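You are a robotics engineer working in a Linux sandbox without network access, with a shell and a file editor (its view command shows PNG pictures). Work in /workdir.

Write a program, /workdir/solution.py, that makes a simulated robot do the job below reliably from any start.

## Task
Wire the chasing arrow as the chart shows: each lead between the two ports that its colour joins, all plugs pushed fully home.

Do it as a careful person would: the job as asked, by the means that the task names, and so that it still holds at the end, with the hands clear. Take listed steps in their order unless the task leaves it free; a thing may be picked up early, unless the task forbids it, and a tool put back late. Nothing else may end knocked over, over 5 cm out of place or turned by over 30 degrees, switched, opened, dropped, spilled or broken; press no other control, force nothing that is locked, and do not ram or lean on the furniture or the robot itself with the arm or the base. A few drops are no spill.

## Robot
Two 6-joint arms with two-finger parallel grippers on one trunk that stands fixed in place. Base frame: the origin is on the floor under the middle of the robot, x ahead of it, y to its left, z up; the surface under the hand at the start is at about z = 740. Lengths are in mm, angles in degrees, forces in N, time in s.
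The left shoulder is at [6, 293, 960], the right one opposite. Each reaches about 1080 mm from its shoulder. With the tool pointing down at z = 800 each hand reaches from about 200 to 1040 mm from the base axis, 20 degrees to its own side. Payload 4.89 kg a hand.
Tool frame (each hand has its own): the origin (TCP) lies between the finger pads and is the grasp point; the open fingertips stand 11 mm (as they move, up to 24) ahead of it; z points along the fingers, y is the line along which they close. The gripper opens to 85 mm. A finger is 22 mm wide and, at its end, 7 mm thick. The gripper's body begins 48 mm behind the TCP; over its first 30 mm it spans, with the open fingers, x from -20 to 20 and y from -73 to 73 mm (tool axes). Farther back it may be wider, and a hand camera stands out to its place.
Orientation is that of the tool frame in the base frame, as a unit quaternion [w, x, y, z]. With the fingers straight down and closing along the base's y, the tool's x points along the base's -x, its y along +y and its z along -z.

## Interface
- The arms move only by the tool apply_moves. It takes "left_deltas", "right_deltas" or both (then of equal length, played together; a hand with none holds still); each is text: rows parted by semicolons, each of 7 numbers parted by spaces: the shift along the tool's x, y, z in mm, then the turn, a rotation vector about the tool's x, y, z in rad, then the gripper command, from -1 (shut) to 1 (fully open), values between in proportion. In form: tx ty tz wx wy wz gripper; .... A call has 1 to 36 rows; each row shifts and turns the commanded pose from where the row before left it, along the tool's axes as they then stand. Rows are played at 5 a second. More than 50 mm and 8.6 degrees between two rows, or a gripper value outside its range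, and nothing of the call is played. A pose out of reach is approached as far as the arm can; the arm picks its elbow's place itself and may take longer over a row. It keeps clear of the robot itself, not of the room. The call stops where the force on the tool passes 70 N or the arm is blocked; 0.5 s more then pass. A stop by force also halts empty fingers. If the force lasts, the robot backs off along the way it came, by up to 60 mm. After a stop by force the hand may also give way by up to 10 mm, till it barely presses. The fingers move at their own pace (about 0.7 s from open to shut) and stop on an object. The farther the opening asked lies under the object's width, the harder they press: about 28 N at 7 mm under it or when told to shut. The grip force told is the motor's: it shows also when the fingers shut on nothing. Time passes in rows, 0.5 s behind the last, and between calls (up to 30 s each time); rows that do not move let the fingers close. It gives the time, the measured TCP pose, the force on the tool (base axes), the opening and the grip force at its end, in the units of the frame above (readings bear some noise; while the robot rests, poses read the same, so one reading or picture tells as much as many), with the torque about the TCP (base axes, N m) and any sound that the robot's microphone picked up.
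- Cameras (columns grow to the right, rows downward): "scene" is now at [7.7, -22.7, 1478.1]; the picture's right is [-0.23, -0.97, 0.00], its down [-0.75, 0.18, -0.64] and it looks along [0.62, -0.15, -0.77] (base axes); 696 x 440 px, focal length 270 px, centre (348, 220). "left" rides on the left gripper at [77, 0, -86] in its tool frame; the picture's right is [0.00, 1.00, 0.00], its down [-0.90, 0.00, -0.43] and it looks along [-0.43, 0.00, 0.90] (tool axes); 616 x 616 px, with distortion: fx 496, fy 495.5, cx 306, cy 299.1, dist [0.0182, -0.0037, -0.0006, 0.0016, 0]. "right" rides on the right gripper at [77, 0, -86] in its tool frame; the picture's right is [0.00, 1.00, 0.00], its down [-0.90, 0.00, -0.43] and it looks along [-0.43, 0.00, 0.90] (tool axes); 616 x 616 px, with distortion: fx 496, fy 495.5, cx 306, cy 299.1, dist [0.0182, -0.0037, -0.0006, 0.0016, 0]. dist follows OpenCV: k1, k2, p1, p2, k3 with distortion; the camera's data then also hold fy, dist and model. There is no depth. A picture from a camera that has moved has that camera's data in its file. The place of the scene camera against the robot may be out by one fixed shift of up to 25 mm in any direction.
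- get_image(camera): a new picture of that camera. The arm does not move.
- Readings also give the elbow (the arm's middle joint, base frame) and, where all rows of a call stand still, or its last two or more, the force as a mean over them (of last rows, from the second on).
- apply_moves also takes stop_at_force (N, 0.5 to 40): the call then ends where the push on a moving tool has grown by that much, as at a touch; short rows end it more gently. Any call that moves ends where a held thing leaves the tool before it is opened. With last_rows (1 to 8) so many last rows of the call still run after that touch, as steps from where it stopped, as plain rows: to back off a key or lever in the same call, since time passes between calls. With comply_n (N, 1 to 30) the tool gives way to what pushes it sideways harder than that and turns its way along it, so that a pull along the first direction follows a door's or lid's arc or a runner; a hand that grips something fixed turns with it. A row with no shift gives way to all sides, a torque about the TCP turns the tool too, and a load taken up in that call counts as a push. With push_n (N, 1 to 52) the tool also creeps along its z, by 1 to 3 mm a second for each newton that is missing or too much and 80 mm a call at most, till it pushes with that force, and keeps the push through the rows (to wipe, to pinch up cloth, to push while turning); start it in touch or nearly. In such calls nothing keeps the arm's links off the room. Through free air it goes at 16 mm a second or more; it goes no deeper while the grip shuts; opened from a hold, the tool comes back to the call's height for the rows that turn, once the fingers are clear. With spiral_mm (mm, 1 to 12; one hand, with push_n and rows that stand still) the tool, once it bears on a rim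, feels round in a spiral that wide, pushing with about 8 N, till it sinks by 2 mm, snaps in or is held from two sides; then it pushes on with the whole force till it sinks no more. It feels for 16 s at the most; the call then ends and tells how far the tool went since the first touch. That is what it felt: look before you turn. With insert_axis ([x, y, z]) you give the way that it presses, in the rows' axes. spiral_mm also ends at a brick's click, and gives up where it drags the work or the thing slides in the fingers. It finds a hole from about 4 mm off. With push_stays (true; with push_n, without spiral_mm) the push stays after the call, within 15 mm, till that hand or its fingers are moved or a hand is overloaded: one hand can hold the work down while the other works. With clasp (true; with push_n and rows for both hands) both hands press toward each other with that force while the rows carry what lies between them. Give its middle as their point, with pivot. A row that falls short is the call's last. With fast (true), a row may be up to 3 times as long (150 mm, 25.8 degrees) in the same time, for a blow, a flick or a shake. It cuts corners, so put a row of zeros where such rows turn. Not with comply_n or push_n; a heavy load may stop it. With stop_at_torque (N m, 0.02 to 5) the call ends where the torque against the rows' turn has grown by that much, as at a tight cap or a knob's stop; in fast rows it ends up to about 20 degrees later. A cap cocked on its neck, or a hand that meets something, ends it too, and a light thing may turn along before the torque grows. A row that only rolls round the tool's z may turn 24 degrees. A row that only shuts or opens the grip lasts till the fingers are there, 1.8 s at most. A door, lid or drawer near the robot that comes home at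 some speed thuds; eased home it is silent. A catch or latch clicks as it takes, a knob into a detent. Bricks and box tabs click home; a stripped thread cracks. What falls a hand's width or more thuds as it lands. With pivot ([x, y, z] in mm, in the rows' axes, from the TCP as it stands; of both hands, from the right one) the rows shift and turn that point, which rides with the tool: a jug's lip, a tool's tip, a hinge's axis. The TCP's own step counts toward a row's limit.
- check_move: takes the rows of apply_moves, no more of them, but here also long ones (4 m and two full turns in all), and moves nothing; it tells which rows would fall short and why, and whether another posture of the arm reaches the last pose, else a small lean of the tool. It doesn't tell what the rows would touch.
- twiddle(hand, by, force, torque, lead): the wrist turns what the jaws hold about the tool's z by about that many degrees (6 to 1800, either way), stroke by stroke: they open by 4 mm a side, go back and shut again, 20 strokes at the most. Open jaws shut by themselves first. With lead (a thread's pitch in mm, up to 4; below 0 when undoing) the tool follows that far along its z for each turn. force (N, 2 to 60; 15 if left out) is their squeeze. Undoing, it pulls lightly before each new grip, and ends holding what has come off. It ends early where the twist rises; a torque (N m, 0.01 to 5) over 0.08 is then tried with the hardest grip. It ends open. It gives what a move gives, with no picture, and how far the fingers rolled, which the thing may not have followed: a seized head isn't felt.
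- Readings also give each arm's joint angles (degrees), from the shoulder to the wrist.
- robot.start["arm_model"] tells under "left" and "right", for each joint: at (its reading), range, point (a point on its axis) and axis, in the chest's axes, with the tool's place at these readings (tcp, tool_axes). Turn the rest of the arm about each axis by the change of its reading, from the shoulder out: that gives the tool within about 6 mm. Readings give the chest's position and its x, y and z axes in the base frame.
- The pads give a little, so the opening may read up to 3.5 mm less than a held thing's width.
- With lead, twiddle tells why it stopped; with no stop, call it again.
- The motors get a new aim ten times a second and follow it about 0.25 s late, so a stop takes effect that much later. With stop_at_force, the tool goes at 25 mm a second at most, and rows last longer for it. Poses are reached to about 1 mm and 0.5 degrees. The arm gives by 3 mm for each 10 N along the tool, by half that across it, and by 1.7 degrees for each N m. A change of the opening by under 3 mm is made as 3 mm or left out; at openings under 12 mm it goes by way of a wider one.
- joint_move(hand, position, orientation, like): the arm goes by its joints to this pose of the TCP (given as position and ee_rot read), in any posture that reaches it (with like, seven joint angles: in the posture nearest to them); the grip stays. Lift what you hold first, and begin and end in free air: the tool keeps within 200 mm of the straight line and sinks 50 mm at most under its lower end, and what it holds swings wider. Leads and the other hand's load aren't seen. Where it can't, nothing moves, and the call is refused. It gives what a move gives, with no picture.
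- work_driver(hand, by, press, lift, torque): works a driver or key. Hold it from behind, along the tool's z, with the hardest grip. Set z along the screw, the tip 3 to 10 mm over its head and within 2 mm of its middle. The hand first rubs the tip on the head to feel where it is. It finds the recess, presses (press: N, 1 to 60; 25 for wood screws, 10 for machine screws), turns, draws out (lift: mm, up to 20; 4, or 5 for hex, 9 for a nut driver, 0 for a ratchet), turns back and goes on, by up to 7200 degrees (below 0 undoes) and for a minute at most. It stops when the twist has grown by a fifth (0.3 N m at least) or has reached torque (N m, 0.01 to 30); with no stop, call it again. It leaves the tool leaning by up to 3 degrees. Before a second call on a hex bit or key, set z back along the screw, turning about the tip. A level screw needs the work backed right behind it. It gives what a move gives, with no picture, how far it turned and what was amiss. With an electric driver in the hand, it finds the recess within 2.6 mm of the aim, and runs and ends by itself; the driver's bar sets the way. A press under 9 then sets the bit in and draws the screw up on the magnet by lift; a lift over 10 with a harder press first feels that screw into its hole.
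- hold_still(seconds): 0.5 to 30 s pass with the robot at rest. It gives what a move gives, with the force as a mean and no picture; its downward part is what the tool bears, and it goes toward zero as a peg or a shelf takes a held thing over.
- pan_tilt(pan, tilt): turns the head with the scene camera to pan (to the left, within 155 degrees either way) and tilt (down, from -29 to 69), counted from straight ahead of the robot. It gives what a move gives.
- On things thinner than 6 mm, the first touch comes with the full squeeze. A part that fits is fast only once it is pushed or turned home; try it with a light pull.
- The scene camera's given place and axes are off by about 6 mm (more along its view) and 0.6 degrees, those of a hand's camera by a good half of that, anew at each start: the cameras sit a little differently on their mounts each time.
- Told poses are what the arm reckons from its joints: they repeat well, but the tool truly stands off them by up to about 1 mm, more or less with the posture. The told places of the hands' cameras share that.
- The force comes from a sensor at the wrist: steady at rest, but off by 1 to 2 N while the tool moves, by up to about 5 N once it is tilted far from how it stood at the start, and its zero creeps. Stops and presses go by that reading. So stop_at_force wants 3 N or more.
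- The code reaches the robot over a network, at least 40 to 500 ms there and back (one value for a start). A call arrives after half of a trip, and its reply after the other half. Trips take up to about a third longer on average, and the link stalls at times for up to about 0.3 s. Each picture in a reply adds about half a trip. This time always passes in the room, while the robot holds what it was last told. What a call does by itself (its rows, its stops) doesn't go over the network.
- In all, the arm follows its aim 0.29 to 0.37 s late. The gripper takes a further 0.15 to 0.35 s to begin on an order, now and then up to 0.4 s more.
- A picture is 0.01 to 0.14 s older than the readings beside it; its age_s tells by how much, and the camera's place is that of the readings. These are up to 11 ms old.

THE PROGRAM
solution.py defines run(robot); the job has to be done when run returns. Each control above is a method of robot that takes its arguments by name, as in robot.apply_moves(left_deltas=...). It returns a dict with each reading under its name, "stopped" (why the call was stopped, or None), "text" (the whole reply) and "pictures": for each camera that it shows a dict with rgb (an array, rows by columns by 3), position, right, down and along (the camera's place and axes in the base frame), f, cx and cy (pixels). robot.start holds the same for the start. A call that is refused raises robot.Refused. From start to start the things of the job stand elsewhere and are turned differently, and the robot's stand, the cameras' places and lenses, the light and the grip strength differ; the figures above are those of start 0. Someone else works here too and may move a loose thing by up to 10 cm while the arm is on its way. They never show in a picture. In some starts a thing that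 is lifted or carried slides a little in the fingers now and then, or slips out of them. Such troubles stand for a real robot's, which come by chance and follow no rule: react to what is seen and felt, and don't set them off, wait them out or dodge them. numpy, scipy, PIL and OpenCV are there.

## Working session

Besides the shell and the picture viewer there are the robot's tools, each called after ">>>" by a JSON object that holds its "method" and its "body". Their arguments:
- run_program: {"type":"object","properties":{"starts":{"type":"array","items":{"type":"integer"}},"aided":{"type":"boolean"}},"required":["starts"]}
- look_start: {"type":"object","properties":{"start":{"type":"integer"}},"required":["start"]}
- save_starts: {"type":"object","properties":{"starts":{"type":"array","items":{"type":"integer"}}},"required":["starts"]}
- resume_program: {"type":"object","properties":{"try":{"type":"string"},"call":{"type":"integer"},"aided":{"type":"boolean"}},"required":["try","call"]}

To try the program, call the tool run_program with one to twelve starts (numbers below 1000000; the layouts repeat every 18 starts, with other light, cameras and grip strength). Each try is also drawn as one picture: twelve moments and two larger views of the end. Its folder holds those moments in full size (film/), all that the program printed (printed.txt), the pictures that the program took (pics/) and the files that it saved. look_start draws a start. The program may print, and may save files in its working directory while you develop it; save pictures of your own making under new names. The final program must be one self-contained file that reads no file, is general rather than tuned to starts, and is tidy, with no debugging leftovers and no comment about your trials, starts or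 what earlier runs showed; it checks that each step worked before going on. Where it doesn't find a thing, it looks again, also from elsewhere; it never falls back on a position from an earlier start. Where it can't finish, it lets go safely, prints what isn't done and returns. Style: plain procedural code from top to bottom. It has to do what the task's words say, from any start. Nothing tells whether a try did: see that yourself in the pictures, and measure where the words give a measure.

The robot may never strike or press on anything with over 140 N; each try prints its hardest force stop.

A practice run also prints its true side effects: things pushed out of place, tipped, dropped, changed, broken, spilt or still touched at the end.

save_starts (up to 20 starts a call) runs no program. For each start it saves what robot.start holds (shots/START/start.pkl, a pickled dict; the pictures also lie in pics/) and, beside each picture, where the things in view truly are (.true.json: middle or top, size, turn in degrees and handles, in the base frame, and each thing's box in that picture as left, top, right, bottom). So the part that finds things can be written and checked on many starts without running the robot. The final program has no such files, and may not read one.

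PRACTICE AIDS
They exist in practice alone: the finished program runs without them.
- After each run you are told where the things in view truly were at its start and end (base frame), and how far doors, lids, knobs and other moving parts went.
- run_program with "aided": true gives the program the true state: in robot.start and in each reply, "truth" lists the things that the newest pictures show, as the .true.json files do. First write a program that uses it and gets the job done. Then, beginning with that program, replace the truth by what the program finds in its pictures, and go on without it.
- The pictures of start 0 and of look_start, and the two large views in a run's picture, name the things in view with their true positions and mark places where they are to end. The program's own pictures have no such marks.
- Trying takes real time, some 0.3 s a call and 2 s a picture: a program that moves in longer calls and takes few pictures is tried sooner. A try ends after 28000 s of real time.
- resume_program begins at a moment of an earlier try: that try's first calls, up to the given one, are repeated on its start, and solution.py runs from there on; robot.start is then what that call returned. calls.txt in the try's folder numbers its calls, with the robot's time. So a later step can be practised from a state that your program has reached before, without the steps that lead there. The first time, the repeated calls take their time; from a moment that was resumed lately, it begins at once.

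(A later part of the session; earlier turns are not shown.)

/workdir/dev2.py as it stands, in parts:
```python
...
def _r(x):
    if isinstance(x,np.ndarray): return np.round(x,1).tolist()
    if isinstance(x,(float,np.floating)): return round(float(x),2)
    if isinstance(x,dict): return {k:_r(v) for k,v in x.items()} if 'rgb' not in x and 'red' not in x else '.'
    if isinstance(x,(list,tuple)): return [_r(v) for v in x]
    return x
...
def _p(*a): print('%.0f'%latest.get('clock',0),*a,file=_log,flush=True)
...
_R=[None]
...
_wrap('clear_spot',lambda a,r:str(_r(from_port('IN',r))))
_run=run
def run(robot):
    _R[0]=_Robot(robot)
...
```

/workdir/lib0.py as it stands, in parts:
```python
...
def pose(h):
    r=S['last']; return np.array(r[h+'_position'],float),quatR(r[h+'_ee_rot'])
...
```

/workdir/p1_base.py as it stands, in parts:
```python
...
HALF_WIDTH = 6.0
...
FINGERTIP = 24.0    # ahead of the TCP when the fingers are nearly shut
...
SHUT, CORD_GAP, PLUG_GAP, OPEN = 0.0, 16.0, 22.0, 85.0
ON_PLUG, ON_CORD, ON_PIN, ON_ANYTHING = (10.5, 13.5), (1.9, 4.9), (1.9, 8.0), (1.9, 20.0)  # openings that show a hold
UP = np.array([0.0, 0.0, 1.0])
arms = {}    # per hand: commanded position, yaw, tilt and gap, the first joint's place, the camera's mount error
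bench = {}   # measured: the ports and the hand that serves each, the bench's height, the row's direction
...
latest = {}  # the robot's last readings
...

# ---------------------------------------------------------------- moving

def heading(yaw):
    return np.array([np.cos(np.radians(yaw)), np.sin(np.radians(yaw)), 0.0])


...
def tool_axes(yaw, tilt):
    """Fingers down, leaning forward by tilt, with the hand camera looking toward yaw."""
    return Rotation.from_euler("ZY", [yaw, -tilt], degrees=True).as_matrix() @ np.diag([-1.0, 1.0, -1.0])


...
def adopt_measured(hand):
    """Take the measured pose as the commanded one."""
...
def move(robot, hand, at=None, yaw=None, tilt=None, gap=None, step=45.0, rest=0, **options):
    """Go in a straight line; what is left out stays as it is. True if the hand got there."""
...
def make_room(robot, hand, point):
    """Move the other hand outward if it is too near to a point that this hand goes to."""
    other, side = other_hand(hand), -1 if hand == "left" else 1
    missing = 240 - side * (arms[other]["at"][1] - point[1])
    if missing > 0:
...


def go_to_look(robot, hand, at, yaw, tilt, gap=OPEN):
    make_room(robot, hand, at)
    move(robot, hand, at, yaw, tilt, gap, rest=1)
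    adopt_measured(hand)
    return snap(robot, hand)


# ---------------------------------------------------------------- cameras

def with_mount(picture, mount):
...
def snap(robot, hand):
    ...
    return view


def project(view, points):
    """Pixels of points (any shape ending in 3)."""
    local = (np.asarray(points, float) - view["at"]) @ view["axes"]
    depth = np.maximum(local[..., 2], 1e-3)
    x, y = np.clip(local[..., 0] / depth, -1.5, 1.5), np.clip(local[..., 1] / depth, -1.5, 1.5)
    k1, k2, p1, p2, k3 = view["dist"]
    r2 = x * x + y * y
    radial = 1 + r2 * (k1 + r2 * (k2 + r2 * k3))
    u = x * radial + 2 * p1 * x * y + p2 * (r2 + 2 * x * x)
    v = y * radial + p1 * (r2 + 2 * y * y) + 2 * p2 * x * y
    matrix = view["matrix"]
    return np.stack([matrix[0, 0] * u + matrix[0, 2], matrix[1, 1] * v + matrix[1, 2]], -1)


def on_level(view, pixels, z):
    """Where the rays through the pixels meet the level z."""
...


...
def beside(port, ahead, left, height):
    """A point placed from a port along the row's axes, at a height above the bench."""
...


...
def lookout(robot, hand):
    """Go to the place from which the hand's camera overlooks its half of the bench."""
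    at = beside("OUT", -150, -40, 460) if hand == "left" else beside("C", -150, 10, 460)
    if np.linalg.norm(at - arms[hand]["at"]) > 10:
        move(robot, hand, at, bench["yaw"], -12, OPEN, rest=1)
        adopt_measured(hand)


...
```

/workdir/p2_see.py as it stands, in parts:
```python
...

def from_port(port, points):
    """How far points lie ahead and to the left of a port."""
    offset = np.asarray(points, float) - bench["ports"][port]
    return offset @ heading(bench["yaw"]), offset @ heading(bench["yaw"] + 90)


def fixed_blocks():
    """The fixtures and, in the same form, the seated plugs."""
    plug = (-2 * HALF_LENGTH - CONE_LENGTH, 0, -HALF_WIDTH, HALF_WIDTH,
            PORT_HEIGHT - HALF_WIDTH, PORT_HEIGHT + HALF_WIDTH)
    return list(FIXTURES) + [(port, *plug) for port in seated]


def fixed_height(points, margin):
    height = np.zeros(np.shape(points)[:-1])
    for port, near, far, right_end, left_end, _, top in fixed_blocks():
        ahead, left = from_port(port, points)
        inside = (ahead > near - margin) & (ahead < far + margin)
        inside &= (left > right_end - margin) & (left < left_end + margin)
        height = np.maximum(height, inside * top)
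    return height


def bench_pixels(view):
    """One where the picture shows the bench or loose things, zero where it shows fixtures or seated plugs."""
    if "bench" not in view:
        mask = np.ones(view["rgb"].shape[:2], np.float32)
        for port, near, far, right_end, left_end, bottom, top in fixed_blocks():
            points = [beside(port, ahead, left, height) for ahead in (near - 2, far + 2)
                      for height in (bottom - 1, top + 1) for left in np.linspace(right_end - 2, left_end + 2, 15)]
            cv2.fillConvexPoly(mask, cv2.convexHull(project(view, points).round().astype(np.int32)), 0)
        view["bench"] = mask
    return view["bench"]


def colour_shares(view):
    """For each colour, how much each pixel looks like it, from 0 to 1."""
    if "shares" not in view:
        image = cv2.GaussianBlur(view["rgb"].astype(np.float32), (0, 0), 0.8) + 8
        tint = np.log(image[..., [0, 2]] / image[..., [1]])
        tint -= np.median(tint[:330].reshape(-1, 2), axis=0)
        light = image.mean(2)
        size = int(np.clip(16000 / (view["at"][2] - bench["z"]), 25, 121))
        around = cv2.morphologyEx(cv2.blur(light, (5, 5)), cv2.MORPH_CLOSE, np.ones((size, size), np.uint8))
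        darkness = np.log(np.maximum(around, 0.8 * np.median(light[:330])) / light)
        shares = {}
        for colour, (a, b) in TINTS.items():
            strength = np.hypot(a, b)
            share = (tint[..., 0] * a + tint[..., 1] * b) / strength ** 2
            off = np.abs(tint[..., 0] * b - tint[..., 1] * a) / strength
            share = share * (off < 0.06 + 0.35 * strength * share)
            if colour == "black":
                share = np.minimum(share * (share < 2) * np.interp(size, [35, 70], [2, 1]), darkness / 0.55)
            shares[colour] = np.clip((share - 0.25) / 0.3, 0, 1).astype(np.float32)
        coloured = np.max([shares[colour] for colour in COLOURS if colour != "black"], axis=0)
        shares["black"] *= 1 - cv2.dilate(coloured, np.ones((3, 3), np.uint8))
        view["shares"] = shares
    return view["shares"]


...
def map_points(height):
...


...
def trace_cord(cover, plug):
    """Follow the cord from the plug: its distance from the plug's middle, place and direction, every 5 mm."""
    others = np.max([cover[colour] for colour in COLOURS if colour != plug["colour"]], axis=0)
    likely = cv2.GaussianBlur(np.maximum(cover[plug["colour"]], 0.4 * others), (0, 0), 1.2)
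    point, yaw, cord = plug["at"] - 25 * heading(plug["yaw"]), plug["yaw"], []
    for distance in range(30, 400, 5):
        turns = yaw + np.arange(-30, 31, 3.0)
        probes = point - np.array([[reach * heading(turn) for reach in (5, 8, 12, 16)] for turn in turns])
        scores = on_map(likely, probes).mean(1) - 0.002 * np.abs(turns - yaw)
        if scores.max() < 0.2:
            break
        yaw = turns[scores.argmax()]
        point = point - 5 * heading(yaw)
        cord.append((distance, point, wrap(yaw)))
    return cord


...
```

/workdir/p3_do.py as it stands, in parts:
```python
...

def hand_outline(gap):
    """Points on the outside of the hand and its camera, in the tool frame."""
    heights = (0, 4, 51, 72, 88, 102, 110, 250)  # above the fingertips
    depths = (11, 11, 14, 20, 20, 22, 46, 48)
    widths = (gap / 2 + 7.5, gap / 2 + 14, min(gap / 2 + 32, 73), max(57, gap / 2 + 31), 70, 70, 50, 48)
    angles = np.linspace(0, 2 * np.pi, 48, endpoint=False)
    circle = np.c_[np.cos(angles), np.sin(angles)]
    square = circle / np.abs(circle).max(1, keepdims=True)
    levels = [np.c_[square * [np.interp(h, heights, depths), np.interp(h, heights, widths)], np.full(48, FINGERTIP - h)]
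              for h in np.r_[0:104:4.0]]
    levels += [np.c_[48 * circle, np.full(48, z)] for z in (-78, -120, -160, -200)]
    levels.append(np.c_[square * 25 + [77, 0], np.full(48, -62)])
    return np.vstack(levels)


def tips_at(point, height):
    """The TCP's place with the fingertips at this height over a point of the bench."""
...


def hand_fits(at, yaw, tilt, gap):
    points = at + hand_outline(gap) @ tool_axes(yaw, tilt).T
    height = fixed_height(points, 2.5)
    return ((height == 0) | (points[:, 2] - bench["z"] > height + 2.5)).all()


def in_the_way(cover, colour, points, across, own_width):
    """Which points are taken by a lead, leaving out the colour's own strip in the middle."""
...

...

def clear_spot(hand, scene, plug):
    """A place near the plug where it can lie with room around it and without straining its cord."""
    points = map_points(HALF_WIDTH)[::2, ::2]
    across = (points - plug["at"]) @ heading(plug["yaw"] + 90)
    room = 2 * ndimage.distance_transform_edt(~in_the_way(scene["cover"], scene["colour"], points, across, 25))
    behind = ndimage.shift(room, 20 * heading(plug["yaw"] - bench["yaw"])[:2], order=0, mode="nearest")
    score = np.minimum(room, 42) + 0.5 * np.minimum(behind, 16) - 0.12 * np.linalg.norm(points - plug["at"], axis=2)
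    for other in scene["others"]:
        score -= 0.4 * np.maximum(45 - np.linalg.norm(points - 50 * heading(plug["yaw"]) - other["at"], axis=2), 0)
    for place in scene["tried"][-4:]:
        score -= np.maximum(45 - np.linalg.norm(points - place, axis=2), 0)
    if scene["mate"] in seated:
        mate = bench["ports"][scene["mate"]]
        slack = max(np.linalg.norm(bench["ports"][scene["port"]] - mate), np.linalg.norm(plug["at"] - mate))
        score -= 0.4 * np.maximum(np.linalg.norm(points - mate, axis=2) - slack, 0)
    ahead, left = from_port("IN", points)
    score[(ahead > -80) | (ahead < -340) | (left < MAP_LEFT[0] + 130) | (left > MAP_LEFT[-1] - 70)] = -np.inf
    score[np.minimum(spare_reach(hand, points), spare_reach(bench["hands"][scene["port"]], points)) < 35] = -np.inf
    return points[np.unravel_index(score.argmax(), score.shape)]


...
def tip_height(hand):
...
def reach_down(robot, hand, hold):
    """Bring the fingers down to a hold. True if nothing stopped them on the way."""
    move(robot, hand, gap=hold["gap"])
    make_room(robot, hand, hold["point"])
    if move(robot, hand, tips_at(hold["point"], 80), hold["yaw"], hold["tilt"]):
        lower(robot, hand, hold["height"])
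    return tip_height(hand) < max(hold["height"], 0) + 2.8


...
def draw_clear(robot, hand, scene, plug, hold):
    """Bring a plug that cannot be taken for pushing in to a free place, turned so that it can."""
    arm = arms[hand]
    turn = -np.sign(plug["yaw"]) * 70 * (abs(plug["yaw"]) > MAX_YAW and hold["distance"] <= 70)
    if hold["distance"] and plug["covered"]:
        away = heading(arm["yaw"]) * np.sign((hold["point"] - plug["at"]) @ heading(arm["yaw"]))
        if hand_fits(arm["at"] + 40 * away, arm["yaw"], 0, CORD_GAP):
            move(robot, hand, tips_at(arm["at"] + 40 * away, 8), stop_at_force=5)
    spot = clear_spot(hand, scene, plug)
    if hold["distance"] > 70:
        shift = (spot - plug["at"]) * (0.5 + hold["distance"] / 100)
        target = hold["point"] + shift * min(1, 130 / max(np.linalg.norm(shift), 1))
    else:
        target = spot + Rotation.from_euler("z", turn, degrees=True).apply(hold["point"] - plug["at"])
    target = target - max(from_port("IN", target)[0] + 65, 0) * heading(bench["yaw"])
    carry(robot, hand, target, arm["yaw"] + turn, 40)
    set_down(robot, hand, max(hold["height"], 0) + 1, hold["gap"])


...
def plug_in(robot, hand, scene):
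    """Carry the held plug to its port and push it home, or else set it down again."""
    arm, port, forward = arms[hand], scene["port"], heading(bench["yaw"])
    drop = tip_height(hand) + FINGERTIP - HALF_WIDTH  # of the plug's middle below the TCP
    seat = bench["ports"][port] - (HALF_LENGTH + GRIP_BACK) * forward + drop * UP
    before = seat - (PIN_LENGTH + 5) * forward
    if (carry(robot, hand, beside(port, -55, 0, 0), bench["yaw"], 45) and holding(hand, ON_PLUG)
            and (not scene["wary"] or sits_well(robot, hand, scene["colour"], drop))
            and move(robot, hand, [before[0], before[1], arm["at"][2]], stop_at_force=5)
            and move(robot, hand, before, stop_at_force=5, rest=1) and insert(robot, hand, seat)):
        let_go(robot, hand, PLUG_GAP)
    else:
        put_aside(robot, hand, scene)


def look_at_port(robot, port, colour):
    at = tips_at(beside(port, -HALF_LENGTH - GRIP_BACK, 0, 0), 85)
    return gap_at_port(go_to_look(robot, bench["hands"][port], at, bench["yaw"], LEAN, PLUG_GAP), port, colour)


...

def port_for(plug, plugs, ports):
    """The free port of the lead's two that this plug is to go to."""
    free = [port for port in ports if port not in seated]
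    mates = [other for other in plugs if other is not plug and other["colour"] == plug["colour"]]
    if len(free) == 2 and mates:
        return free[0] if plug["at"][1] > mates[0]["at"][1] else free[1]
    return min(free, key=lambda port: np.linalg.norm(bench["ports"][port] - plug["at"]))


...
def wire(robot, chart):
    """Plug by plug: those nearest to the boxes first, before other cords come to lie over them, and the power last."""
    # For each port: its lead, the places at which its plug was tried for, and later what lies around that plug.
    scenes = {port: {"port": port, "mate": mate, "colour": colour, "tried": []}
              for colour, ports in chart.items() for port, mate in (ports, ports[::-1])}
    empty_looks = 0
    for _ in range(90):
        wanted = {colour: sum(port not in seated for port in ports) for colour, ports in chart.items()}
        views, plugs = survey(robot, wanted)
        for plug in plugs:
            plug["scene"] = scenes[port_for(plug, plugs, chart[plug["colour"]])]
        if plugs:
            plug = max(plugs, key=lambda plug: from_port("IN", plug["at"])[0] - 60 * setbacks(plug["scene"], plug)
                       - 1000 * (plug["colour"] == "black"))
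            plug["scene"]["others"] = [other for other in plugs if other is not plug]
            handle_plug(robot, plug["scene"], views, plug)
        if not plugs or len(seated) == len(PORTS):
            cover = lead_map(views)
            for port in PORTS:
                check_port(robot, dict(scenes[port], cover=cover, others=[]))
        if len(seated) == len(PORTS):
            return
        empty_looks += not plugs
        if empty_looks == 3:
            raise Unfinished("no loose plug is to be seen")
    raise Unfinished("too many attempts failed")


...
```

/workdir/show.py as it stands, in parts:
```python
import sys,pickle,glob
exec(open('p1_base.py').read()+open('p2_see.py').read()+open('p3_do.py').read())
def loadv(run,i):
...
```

```bash
cd /workdir && grep -E "find_holds|clear_spot| take | rake |look_at_port" runs/028_start5401/log.txt | cut -c1-150 | head -70
```

```text
77 #44 v2 find_holds r green u,v [-13.41, -600.89] yaw -98 m 0.97 cov 0 -> ['B', 'pin', 305, 330, 'K0', 'K45', 'K80', 'K120']
88 #48 v2 take right s=B True tip 1.4 gap 12.1 F 41.5
88 #48 v2 clear_spot [-80.0, -600.0]
113 #59 v5 find_holds l red u,v [-57.8, 40.19] yaw 92 m 0.97 cov 0 -> ['SQ', 'B', 'B', 'B', 45, 'pin', 'K0', 'K45', 'K80', 'K120', 275]
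124 #63 v5 take left s=SQ True tip 3.4 gap 12.1 F 41.4
154 #77 v7 look_at_port ('1', 'red') -0.81 true [751.0, 50.0, 768.0] -90.0 90 port [764.5, 50.2, 768.2]
189 #92 v16 find_holds r green u,v [-79.35, -601.63] yaw -103 m 0.97 cov 0 -> ['SQ', 'B', 'B', 'B', 45, 70, 'pin', 'K80', 'K120', 395, 'R60']
201 #96 v16 take right s=SQ True tip 2.5 gap 12.1 F 42.1
242 #112 v18 look_at_port ('A', 'green') 0.03 true [751.0, -205.0, 768.0] -90.0 90 port [764.5, -205.6, 768.7]
251 #117 v21 find_holds l green u,v [-93.15, -32.61] yaw 157 m 0.96 cov 0 -> ['B', 'B', 'B', 'pin', 205, 230, 255, 'K120']
262 #121 v21 take left s=B True tip 0.8 gap 12.1 F 41.8
262 #121 v21 clear_spot [-146.0, -52.0]
286 #131 v24 find_holds r red u,v [-65.32, -462.52] yaw -104 m 0.97 cov 0 -> ['SQ', 'B', 'B', 'B', 'pin', 'K45', 'K80', 195, 270, 295, 'R180']
297 #135 v24 take right s=B True tip 1.6 gap 12.1 F 41.7
297 #135 v24 clear_spot [-110.0, -452.0]
321 #145 v27 find_holds r red u,v [-109.77, -453.04] yaw -107 m 0.97 cov 0 -> ['SQ', 'B', 'B', 'B', 45, 70, 95, 120, 'pin', 250, 275, 300, 'R60', 'R10
332 #149 v27 take right s=SQ True tip 2.6 gap 12.1 F 42.0
366 #165 v29 look_at_port ('B', 'red') -0.78 true [751.0, -265.0, 768.0] -90.0 90 port [764.6, -265.7, 768.8]
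375 #170 v32 find_holds l green u,v [-158.66, -45.44] yaw 141 m 0.94 cov 0 -> ['B', 45, 70, 'pin', 265, 290, 315, 'R60', 'R100']
387 #174 v32 take left s=B True tip 2.1 gap 12.1 F 42.1
387 #174 v32 clear_spot [-102.0, -136.0]
414 #185 v35 find_holds l green u,v [-182.4, -93.83] yaw 95 m 0.91 cov 0 -> []
425 #190 v38 find_holds l green u,v [-182.77, -93.93] yaw 95 m 0.90 cov 0 -> []
437 #195 v41 find_holds l blue u,v [-194.85, -66.9] yaw 91 m 0.96 cov 0 -> ['B', 85, 110, 'pin', 165, 190, 215, 'R60', 'R100', 'R140', 'R180']
448 #199 v41 take left s=B True tip 5.2 gap 12.1 F 42.4
448 #199 v41 clear_spot [-238.0, -56.0]
470 #209 v44 find_holds r blue u,v [-197.09, -566.71] yaw -91 m 0.97 cov 0 -> ['SQ', 'B', 'B', 'B', 45, 70, 95, 120, 'pin', 145, 170, 195, 'R60', 'R10
482 #213 v44 take right s=SQ True tip 2.7 gap 12.1 F 41.7
519 #229 v46 look_at_port ('C', 'blue') -0.77 true [751.0, -325.0, 768.0] -90.0 90 port [764.5, -325.7, 768.9]
529 #234 v49 find_holds l blue u,v [-241.12, -36.19] yaw 97 m 0.97 cov 0 -> ['SQ', 'B', 'B', 'B', 45, 70, 95, 120, 'pin', 145, 170, 195, 'R60', 'R100'
540 #238 v49 take left s=SQ True tip 3.1 gap 12.1 F 42.4
577 #253 v51 look_at_port ('4', 'blue') 0.06 true [751.0, -58.0, 768.0] -90.0 90 port [764.6, -57.8, 768.0]
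587 #258 v54 find_holds l green u,v [-182.25, -93.91] yaw 94 m 0.91 cov 0 -> ['SQ', 'B', 'B', 'B', 'pin']
598 #262 v54 take left s=B True tip 2.3 gap 12.1 F 41.2
598 #262 v54 clear_spot [-210.0, -132.0]
621 #272 v57 find_holds l green u,v [-212.48, -131.86] yaw 97 m 0.90 cov 0 -> ['SQ', 'B', 'B', 'B', 'pin']
632 #276 v57 take left s=SQ True tip 3.4 gap 12.1 F 41.8
664 #290 v59 look_at_port ('3', 'green') 0.06 true [751.0, -22.0, 768.0] -90.0 89 port [764.7, -21.9, 767.9]
674 #295 v62 find_holds r yellow u,v [-246.59, -463.2] yaw -80 m 0.97 cov 0 -> ['SQ', 'B', 'B', 'B', 45, 70, 95, 120, 'pin', 145, 170, 195, 'R60', 'R1
685 #299 v62 take right s=SQ True tip 3.0 gap 12.1 F 41.6
722 #315 v64 look_at_port ('D', 'yellow') -0.52 true [751.0, -385.0, 768.0] -90.0 89 port [764.5, -385.7, 768.8]
732 #320 v67 find_holds l yellow u,v [-298.99, -102.94] yaw 110 m 0.97 cov 0 -> ['SQ', 'B', 'B', 'B', 45, 70, 95, 120, 'pin', 145, 170, 195, 'R60', 'R
743 #324 v67 take left s=SQ True tip 2.3 gap 12.1 F 42.4
780 #339 v69 look_at_port ('2', 'yellow') -0.5 true [751.0, 14.0, 768.0] -90.0 90 port [764.4, 14.1, 768.2]
789 #344 v72 find_holds l black u,v [-149.44, 111.51] yaw -18 m 0.91 cov 0 -> ['SQ', 'B', 'B', 'B', 45, 70, 95, 'pin', 125, 150, 175, 'R60', 'R100', '
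801 #348 v72 take left s=SQ True tip 2.1 gap 12.1 F 41.9
833 #363 v74 look_at_port ('OUT', 'black') -0.34 true [751.0, 245.0, 768.0] -90.0 90 port [764.5, 245.2, 768.3]
842 #368 v77 find_holds l black u,v [-169.11, 22.54] yaw -67 m 0.93 cov 0 -> ['SQ', 'B', 'B', 'B', 45, 70, 95, 120, 'pin', 145, 170, 195, 'R60', 'R100
853 #372 v77 take left s=SQ True tip 3.1 gap 12.1 F 41.9
884 #386 v79 look_at_port ('IN', 'black') -0.36 true [751.0, 105.0, 768.0] -90.0 90 port [764.3, 105.1, 768.3]
887 #388 v80 look_at_port ('OUT', 'black') -0.19 true [751.0, 245.0, 768.0] -90.0 90 port [764.5, 245.2, 768.3]
890 #390 v81 look_at_port ('IN', 'black') -0.52 true [751.0, 105.0, 768.0] -90.0 90 port [764.3, 105.1, 768.3]
893 #392 v82 look_at_port ('1', 'red') -0.84 true [751.0, 50.0, 768.0] -90.0 90 port [764.5, 50.2, 768.2]
895 #394 v83 look_at_port ('2', 'yellow') -0.38 true [751.0, 14.0, 768.0] -90.0 90 port [764.4, 14.1, 768.2]
897 #396 v84 look_at_port ('3', 'green') 0.06 true [751.0, -22.0, 768.0] -90.0 89 port [764.7, -21.9, 767.9]
899 #398 v85 look_at_port ('4', 'blue') 0.26 true [751.0, -58.0, 768.0] -90.0 90 port [764.6, -57.8, 768.0]
905 #401 v86 look_at_port ('A', 'green') 0.04 true [751.0, -205.0, 768.0] -90.0 90 port [764.5, -205.6, 768.7]
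908 #403 v87 look_at_port ('B', 'red') -0.24 true [751.0, -265.0, 768.0] -90.0 90 port [764.6, -265.7, 768.8]
910 #405 v88 look_at_port ('C', 'blue') -0.35 true [751.0, -325.0, 768.0] -90.0 90 port [764.5, -325.7, 768.9]
913 #407 v89 look_at_port ('D', 'yellow') -0.29 true [751.0, -385.0, 768.0] -90.0 90 port [764.5, -385.7, 768.8]
```

```bash
cd /workdir && sed -n '/#77 v7/,/#92 v16/p' runs/028_start5401/log.txt | cut -c1-150; python3 show.py 028_start5401 9 10 10m 13
```

```text
154 #77 v7 look_at_port ('1', 'red') -0.81 true [751.0, 50.0, 768.0] -90.0 90 port [764.5, 50.2, 768.2]
158 #80 v9 survey 2 views, 9/9 plugs, worst 0.93
170 #85 v12 survey 2 views, 9/9 plugs, worst 0.93
182 #90 v15 survey 2 views, 9/9 plugs, worst 0.93
189 #92 v16 find_holds r green u,v [-79.35, -601.63] yaw -103 m 0.97 cov 0 -> ['SQ', 'B', 'B', 'B', 45, 70, 'pin', 'K80', 'K120', 395, 'R60']
```

View /workdir/v/a.png

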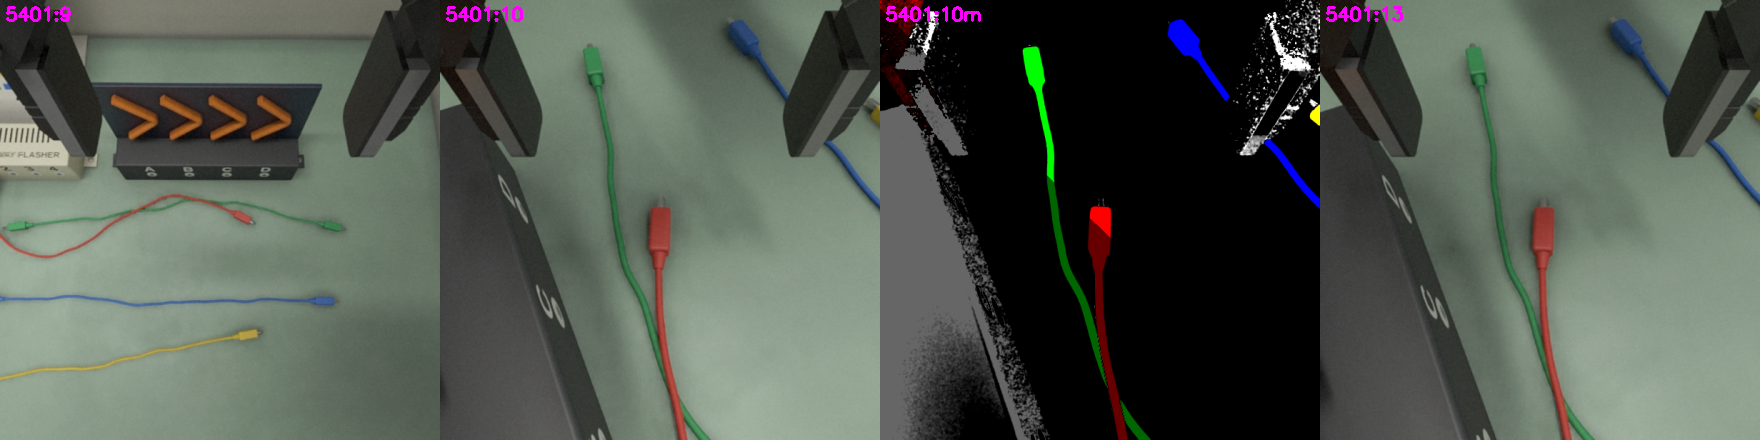

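```bash
cd /workdir && cp p1_base.py bak/p1_v1.py && cp p2_see.py bak/p2_v1.py && cp p3_do.py bak/p3_v1.py && python3 - <<'E'
import re
p1=open('p1_base.py').read(); p2=open('p2_see.py').read(); p3=open('p3_do.py').read()
def cut(src,name):
    m=re.search(r'^def %s\(.*?(?=^\n\n(?:def |# ---)|\Z)'%name,src,re.S|re.M)
    body=m.group(0)
    return src[:m.start()]+src[m.end():].lstrip('\n') , body
def rep(src,a,b):
    assert src.count(a)==1,(src.count(a),a); return src.replace(a,b)
got={}
for n in ('heading','wrap','tool_axes','beside','go_to_look'): p1,got[n]=cut(p1,n)
for n in ('from_port','fixed_blocks','fixed_height','bench_pixels'): p2,got[n]=cut(p2,n)
for n in ('hand_outline','tips_at','hand_fits'): p3,got[n]=cut(p3,n)
got['hand_fits']='''def hand_fits(at, yaw, tilt, gap, margin=2.5):
    points = at + hand_outline(gap) @ tool_axes(yaw, tilt).T
    height = fixed_height(points, margin)
    return ((height == 0) | (points[:, 2] - bench["z"] > height + margin)).all()
'''
geo='# ---------------------------------------------------------------- geometry\n\n'+'\n\n'.join(got[n] for n in ('heading','wrap','tool_axes','beside','from_port','tips_at','fixed_blocks','fixed_height','hand_outline','hand_fits'))+'\n\n'
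p1=rep(p1,'# ---------------------------------------------------------------- moving\n',geo+'# ---------------------------------------------------------------- moving\n')
travel='''def way_is_free(hand, start, end, yaw, tilt, gap):
    """Whether the hand keeps well off the fixtures on a straight way, turning from how it stands to yaw and tilt."""
    arm = arms[hand]
    count = int(np.linalg.norm(end - start) / 10 + abs(yaw - arm["yaw"]) / 5) + 2
    poses = np.linspace([*start, arm["yaw"], arm["tilt"]], [*end, yaw, tilt], count)
    return all(hand_fits(pose[:3], pose[3], pose[4], max(gap, arm["gap"]), 8) for pose in poses)


def travel(robot, hand, at, yaw, tilt, gap, rest=0):
    """Go to a pose: straight where that way is free, else up, across and carefully down. True if the hand got there."""
    make_room(robot, hand, at)
    for level in bench["z"] + np.arange(0, 340, 20):
        start, end = (np.maximum(point, [-np.inf, -np.inf, level]) for point in (arms[hand]["at"], at))
        if way_is_free(hand, start, end, yaw, tilt, gap):
            break
    if start[2] > arms[hand]["at"][2]:
        move(robot, hand, start)
    arrived = move(robot, hand, end, yaw, tilt, gap, rest=rest)
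    return move(robot, hand, at, yaw, tilt, rest=rest, stop_at_force=8) if end[2] > at[2] else arrived


'''
p1=rep(p1,'# ---------------------------------------------------------------- cameras\n',travel+'# ---------------------------------------------------------------- cameras\n')
p1=rep(p1,'def project(view, points):','''def go_to_look(robot, hand, at, yaw, tilt, gap=OPEN):
    travel(robot, hand, at, yaw, tilt, gap, rest=1)
    adopt_measured(hand)
    return snap(robot, hand)


def project(view, points):''')
p1=rep(p1,'''        move(robot, hand, at, bench["yaw"], -12, OPEN, rest=1)''','''        travel(robot, hand, at, bench["yaw"], -12, OPEN, rest=1)''')
p1=rep(p1,'ON_PLUG, ON_CORD, ON_PIN, ON_ANYTHING = (10.5, 13.5),','ON_PLUG, ON_CORD, ON_PIN, ON_ANYTHING = (10.5, 17.6),')
p2=rep(p2,'def colour_shares(view):','''def bench_pixels(view):
    """One where the picture shows the bench or loose things, zero where it shows fixtures or seated plugs."""
    if "bench" not in view:
        height, width = view["rgb"].shape[:2]
        pixels = np.dstack(np.meshgrid(np.arange(0.5, width, 2), np.arange(0.5, height, 2)))
        row_axes = np.array([heading(bench["yaw"]), heading(bench["yaw"] + 90), UP]).T
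        rays = (on_level(view, pixels, bench["z"]) - view["at"]) @ row_axes + 1e-9
        free = np.ones(len(rays), np.float32)
        for port, *sides in fixed_blocks():
            corners = np.reshape(sides, (3, 2)).T + [[-2, -2, -1], [2, 2, 1]]
            hits = (corners - (view["at"] - beside(port, 0, 0, 0)) @ row_axes)[:, None] / rays
            free *= hits.max(0).min(1) < np.maximum(hits.min(0).max(1), 0)
        view["bench"] = cv2.resize(free.reshape(pixels.shape[:2]), (width, height))
    return view["bench"]


def colour_shares(view):''')
p2=rep(p2,'turns = yaw + np.arange(-30, 31, 3.0)','turns = yaw + np.arange(-60, 61, 3.0)')
p3=rep(p3,'''    make_room(robot, hand, hold["point"])
    if move(robot, hand, tips_at(hold["point"], 80), hold["yaw"], hold["tilt"]):''','''    if travel(robot, hand, tips_at(hold["point"], 80), hold["yaw"], hold["tilt"], hold["gap"]):''')
p3=rep(p3,'''    drop = tip_height(hand) + FINGERTIP - HALF_WIDTH  # of the plug's middle below the TCP
''','''    rise = max(latest[hand + "_finger_gap"] / 2, HALF_WIDTH)  # a plug that lies on an edge is as high as it is wide
    drop = tip_height(hand) + FINGERTIP - rise  # of the plug's middle below the TCP
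''')
open('p1_base.py','w').write(p1); open('p2_see.py','w').write(p2); open('p3_do.py','w').write(p3)
E
sed -n 52,215p p1_base.py; head -30 p2_see.py; head -12 p3_do.py;  python3 show.py 028_start5401 9m 10m 7m 35m
```

```text
# ---------------------------------------------------------------- geometry

def heading(yaw):
    return np.array([np.cos(np.radians(yaw)), np.sin(np.radians(yaw)), 0.0])


def wrap(angle):
    return (angle + 180.0) % 360.0 - 180.0


def tool_axes(yaw, tilt):
    """Fingers down, leaning forward by tilt, with the hand camera looking toward yaw."""
    return Rotation.from_euler("ZY", [yaw, -tilt], degrees=True).as_matrix() @ np.diag([-1.0, 1.0, -1.0])


def beside(port, ahead, left, height):
    """A point placed from a port along the row's axes, at a height above the bench."""
    point = bench["ports"][port] + ahead * heading(bench["yaw"]) + left * heading(bench["yaw"] + 90)
    return np.array([point[0], point[1], bench["z"] + height])


def from_port(port, points):
    """How far points lie ahead and to the left of a port."""
    offset = np.asarray(points, float) - bench["ports"][port]
    return offset @ heading(bench["yaw"]), offset @ heading(bench["yaw"] + 90)


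def tips_at(point, height):
    """The TCP's place with the fingertips at this height over a point of the bench."""
    return np.array([point[0], point[1], bench["z"] + FINGERTIP + height])


def fixed_blocks():
    """The fixtures and, in the same form, the seated plugs."""
    plug = (-2 * HALF_LENGTH - CONE_LENGTH, 0, -HALF_WIDTH, HALF_WIDTH,
            PORT_HEIGHT - HALF_WIDTH, PORT_HEIGHT + HALF_WIDTH)
    return list(FIXTURES) + [(port, *plug) for port in seated]


def fixed_height(points, margin):
    height = np.zeros(np.shape(points)[:-1])
    for port, near, far, right_end, left_end, _, top in fixed_blocks():
        ahead, left = from_port(port, points)
        inside = (ahead > near - margin) & (ahead < far + margin)
        inside &= (left > right_end - margin) & (left < left_end + margin)
        height = np.maximum(height, inside * top)
    return height


def hand_outline(gap):
    """Points on the outside of the hand and its camera, in the tool frame."""
    heights = (0, 4, 51, 72, 88, 102, 110, 250)  # above the fingertips
    depths = (11, 11, 14, 20, 20, 22, 46, 48)
    widths = (gap / 2 + 7.5, gap / 2 + 14, min(gap / 2 + 32, 73), max(57, gap / 2 + 31), 70, 70, 50, 48)
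    angles = np.linspace(0, 2 * np.pi, 48, endpoint=False)
    circle = np.c_[np.cos(angles), np.sin(angles)]
    square = circle / np.abs(circle).max(1, keepdims=True)
    levels = [np.c_[square * [np.interp(h, heights, depths), np.interp(h, heights, widths)], np.full(48, FINGERTIP - h)]
              for h in np.r_[0:104:4.0]]
    levels += [np.c_[48 * circle, np.full(48, z)] for z in (-78, -120, -160, -200)]
    levels.append(np.c_[square * 25 + [77, 0], np.full(48, -62)])
    return np.vstack(levels)


def hand_fits(at, yaw, tilt, gap, margin=2.5):
    points = at + hand_outline(gap) @ tool_axes(yaw, tilt).T
    height = fixed_height(points, margin)
    return ((height == 0) | (points[:, 2] - bench["z"] > height + margin)).all()


# ---------------------------------------------------------------- moving

def measured(hand):
    w, x, y, z = latest[hand + "_ee_rot"]
    return np.array(latest[hand + "_position"], float), Rotation.from_quat([x, y, z, w]).as_matrix()


def adopt_measured(hand):
    """Take the measured pose as the commanded one."""
    arm = arms[hand]
    arm["at"], arm["axes"] = measured(hand)
    axes = arm["axes"]
    yaw = np.degrees(np.arctan2(-axes[0, 1], axes[1, 1]))
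    arm["yaw"] += wrap(yaw - arm["yaw"])
    arm["tilt"] = np.degrees(np.arctan2(axes[:, 2] @ heading(yaw), -axes[2, 2]))


def rows_to(hand, at, yaw, tilt, gap, count):
    arm = arms[hand]
    rows, before = [], arm["axes"]
    for share in np.arange(1, count + 1) / count:
        after = tool_axes(arm["yaw"] + share * (yaw - arm["yaw"]), arm["tilt"] + share * (tilt - arm["tilt"]))
        shift = before.T @ (at - arm["at"]) / count
        rows.append([*shift, *Rotation.from_matrix(before.T @ after).as_rotvec(), 2 * gap / OPEN - 1])
        before = after
    return rows


def as_text(rows):
    return "; ".join(" ".join(f"{value:.5f}" for value in row) for row in rows)


def move(robot, hand, at=None, yaw=None, tilt=None, gap=None, step=45.0, rest=0, **options):
    """Go in a straight line; what is left out stays as it is. True if the hand got there."""
    arm = arms[hand]
    at = arm["at"] if at is None else np.array(at, float)
    yaw = arm["yaw"] if yaw is None else yaw
    tilt = arm["tilt"] if tilt is None else tilt
    gap = arm["gap"] if gap is None else gap
    turn = np.hypot(yaw - arm["yaw"], tilt - arm["tilt"])
    count = int(np.ceil(max(1.0, np.linalg.norm(at - arm["at"]) / step, turn / 8.0)))
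    rows = rows_to(hand, at, yaw, tilt, gap, count)
    rows += [[0.0] * 6 + rows[-1][6:]] * rest
    start_yaw = arm["yaw"]
    arm.update(at=at, yaw=yaw, tilt=tilt, gap=gap, axes=tool_axes(yaw, tilt))
    for first in range(0, len(rows), 36):
        latest.update(robot.apply_moves(**{hand + "_deltas": as_text(rows[first:first + 36])}, **options))
        cut_short = latest["stopped"] or "out of reach" in latest["text"]
        if cut_short:
            break
    if cut_short or np.linalg.norm(measured(hand)[0] - at) > 12:
        arm["yaw"] = (start_yaw + yaw) / 2
        adopt_measured(hand)
        return False
    return True


def other_hand(hand):
    return "right" if hand == "left" else "left"


def spare_reach(hand, points):
    return REACH - np.linalg.norm((points - arms[hand]["base"])[..., :2], axis=-1)


def make_room(robot, hand, point):
    """Move the other hand outward if it is too near to a point that this hand goes to."""
    other, side = other_hand(hand), -1 if hand == "left" else 1
    missing = 240 - side * (arms[other]["at"][1] - point[1])
    if missing > 0:
        move(robot, other, arms[other]["at"] + [0, side * (missing + 30), 0])


def way_is_free(hand, start, end, yaw, tilt, gap):
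    """Whether the hand keeps well off the fixtures on a straight way, turning from how it stands to yaw and tilt."""
    arm = arms[hand]
    count = int(np.linalg.norm(end - start) / 10 + abs(yaw - arm["yaw"]) / 5) + 2
    poses = np.linspace([*start, arm["yaw"], arm["tilt"]], [*end, yaw, tilt], count)
    return all(hand_fits(pose[:3], pose[3], pose[4], max(gap, arm["gap"]), 8) for pose in poses)


def travel(robot, hand, at, yaw, tilt, gap, rest=0):
    """Go to a pose: straight where that way is free, else up, across and carefully down. True if the hand got there."""
    make_room(robot, hand, at)
    for level in bench["z"] + np.arange(0, 340, 20):
        start, end = (np.maximum(point, [-np.inf, -np.inf, level]) for point in (arms[hand]["at"], at))
        if way_is_free(hand, start, end, yaw, tilt, gap):
            break
    if start[2] > arms[hand]["at"][2]:
        move(robot, hand, start)
    arrived = move(robot, hand, end, yaw, tilt, gap, rest=rest)
    return move(robot, hand, at, yaw, tilt, rest=rest, stop_at_force=8) if end[2] > at[2] else arrived


# ---------------------------------------------------------------- leads and plugs

def bench_pixels(view):
    """One where the picture shows the bench or loose things, zero where it shows fixtures or seated plugs."""
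    if "bench" not in view:
        height, width = view["rgb"].shape[:2]
        pixels = np.dstack(np.meshgrid(np.arange(0.5, width, 2), np.arange(0.5, height, 2)))
        row_axes = np.array([heading(bench["yaw"]), heading(bench["yaw"] + 90), UP]).T
        rays = (on_level(view, pixels, bench["z"]) - view["at"]) @ row_axes + 1e-9
        free = np.ones(len(rays), np.float32)
        for port, *sides in fixed_blocks():
            corners = np.reshape(sides, (3, 2)).T + [[-2, -2, -1], [2, 2, 1]]
            hits = (corners - (view["at"] - beside(port, 0, 0, 0)) @ row_axes)[:, None] / rays
            free *= hits.max(0).min(1) < np.maximum(hits.min(0).max(1), 0)
        view["bench"] = cv2.resize(free.reshape(pixels.shape[:2]), (width, height))
    return view["bench"]


def colour_shares(view):
    """For each colour, how much each pixel looks like it, from 0 to 1."""
    if "shares" not in view:
        image = cv2.GaussianBlur(view["rgb"].astype(np.float32), (0, 0), 0.8) + 8
        tint = np.log(image[..., [0, 2]] / image[..., [1]])
        tint -= np.median(tint[:330].reshape(-1, 2), axis=0)
        light = image.mean(2)
        size = int(np.clip(16000 / (view["at"][2] - bench["z"]), 25, 121))
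        around = cv2.morphologyEx(cv2.blur(light, (5, 5)), cv2.MORPH_CLOSE, np.ones((size, size), np.uint8))
        darkness = np.log(np.maximum(around, 0.8 * np.median(light[:330])) / light)


# ---------------------------------------------------------------- choosing a hold

def in_the_way(cover, colour, points, across, own_width):
    """Which points are taken by a lead, leaving out the colour's own strip in the middle."""
    shares = [on_map(cover[name], points) * ((name != colour) | (np.abs(across) > own_width)) for name in COLOURS]
    return np.max(shares, axis=0) > 0.5


def clear_of_cords(scene, point, yaw, gap, own_width):
    points, _, across = patch_around(point, yaw, 14, 14, gap / 2 + 9, 1.0)
```

View /workdir/v/a.png

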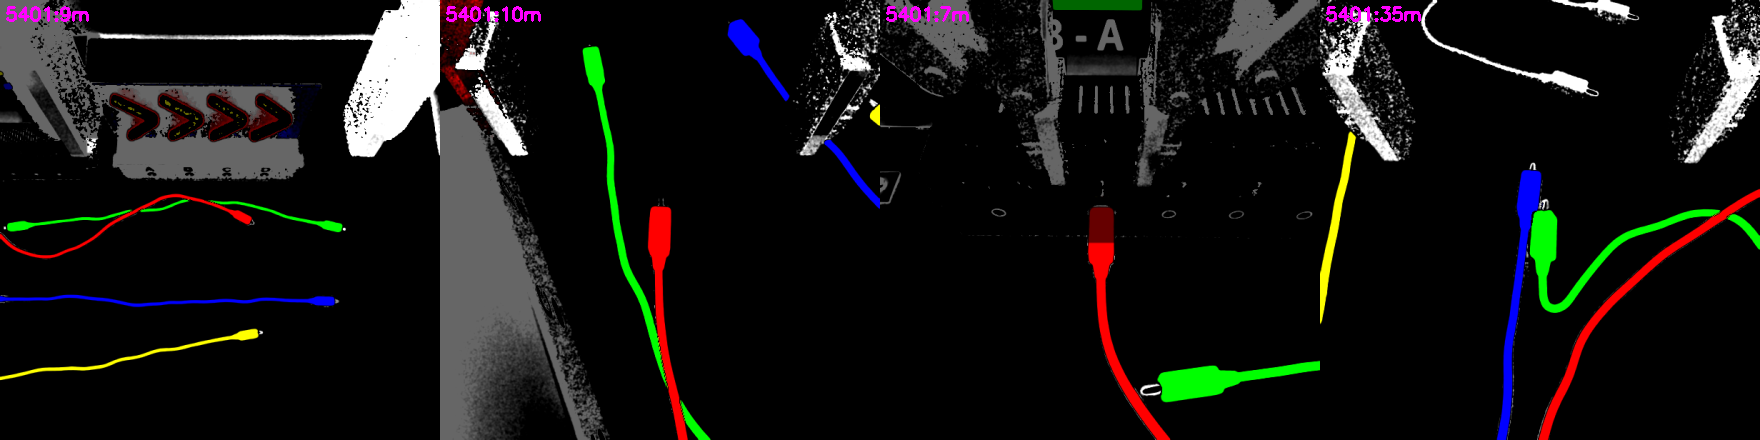

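```bash
cd /workdir && python3 - <<'E'
p3=open('p3_do.py').read()
def rep(src,a,b):
    assert src.count(a)==1,(src.count(a),a); return src.replace(a,b)
p3=rep(p3,'''def clear_spot(hand, scene, plug):
    """A place near the plug where it can lie with room around it and without straining its cord."""
    points = map_points(HALF_WIDTH)[::2, ::2]
    across = (points - plug["at"]) @ heading(plug["yaw"] + 90)
    room = 2 * ndimage.distance_transform_edt(~in_the_way(scene["cover"], scene["colour"], points, across, 25))
    behind = ndimage.shift(room, 20 * heading(plug["yaw"] - bench["yaw"])[:2], order=0, mode="nearest")
    score = np.minimum(room, 42) + 0.5 * np.minimum(behind, 16) - 0.12 * np.linalg.norm(points - plug["at"], axis=2)
    for other in scene["others"]:
        score -= 0.4 * np.maximum(45 - np.linalg.norm(points - 50 * heading(plug["yaw"]) - other["at"], axis=2), 0)
''','''def clear_spot(hand, scene, plug, turn=0):
    """A place near the plug where it can lie, turned by so much, with room around it and its cord trailing easily."""
    points, yaw = map_points(HALF_WIDTH)[::2, ::2], plug["yaw"] + turn
    across = (points - plug["at"]) @ heading(plug["yaw"] + 90)
    room = 2 * ndimage.distance_transform_edt(~in_the_way(scene["cover"], scene["colour"], points, across, 25))
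    behind = ndimage.shift(room, 20 * heading(yaw - bench["yaw"])[:2], order=0, mode="nearest")
    onward = heading(plug["yaw"] + 0.75 * turn)
    offsets = points - plug["at"] - abs(turn) * onward  # a cord takes about a millimetre of way for a degree of turn
    score = np.minimum(room, 42) + 0.5 * np.minimum(behind, 16) - 0.12 * np.linalg.norm(offsets, axis=2)
    score -= 0.3 * np.maximum(-offsets @ onward, 0)  # going backward would kink the cord
    for other in scene["others"]:
        score -= 0.4 * np.maximum(45 - np.linalg.norm(points - 50 * heading(yaw) - other["at"], axis=2), 0)
''')
p3=rep(p3,'''        slack = max(np.linalg.norm(bench["ports"][scene["port"]] - mate), np.linalg.norm(plug["at"] - mate))
''','''        slack = max(np.linalg.norm(bench["ports"][scene["port"]] - mate), np.linalg.norm(plug["at"] - mate),
                    0.8 * scene["span"])
''')
p3=rep(p3,'''    spot = clear_spot(hand, scene, plug)
''','''    spot = clear_spot(hand, scene, plug, turn)
''')
p3=rep(p3,'''    # For each port: its lead, the places at which its plug was tried for, and later what lies around that plug.
    scenes = {port: {"port": port, "mate": mate, "colour": colour, "tried": []}
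''','''    # For each port: its lead, the widest that this was seen to span, the places at which its plug was tried for,
    # and later what lies around that plug.
    scenes = {port: {"port": port, "mate": mate, "colour": colour, "span": 0.0, "tried": []}
''')
p3=rep(p3,'''            plug["scene"] = scenes[port_for(plug, plugs, chart[plug["colour"]])]
''','''            pair = [other for other in plugs if other["colour"] == plug["colour"]]
            plug["scene"] = scene = scenes[port_for(plug, pair, chart[plug["colour"]])]
            scene["span"] = max(scene["span"], np.linalg.norm(pair[0]["at"] - pair[-1]["at"]))
''')
p3=rep(p3,'''def port_for(plug, plugs, ports):
    """The free port of the lead's two that this plug is to go to."""
    free = [port for port in ports if port not in seated]
    mates = [other for other in plugs if other is not plug and other["colour"] == plug["colour"]]
    if len(free) == 2 and mates:
        return free[0] if plug["at"][1] > mates[0]["at"][1] else free[1]
''','''def port_for(plug, pair, ports):
    """The free port of the lead's two that this plug is to go to; pair holds the lead's loose plugs."""
    free = [port for port in ports if port not in seated]
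    if len(pair) == 2:
        return free[0] if plug is max(pair, key=lambda other: other["at"][1]) else free[1]
''')
open('p3_do.py','w').write(p3)
d=open('dev2.py').read()
d=rep(d,"_run=run\n","""_way=way_is_free; _w=[0]
def way_is_free(*a):
    r=_way(*a); _w[0]=(a[1][2]-arms[a[0]]['at'][2],a[2][2]); return r
_travel=travel
def travel(robot,hand,at,*a,**k):
    r=_travel(robot,hand,at,*a,**k)
    if _w[0][0]>0 or _w[0][1]>at[2]: _p('#%d'%_R[0].n,'detour',hand,'up %.0f down %.0f'%(_w[0][0],_w[0][1]-at[2]),r,_r(from_port('IN',at)),'yaw %.0f'%a[0])
    return r
_run=run
""")
open('dev2.py','w').write(d)
E
cat p1_base.py p2_see.py p3_do.py dev2.py > solution.py; python3 -m pyflakes solution.py 2>/dev/null | grep -v redefinition; awk 'length>122{print FILENAME": "FNR}' p1_base.py p2_see.py p3_do.py
```

```text
(no output)
```

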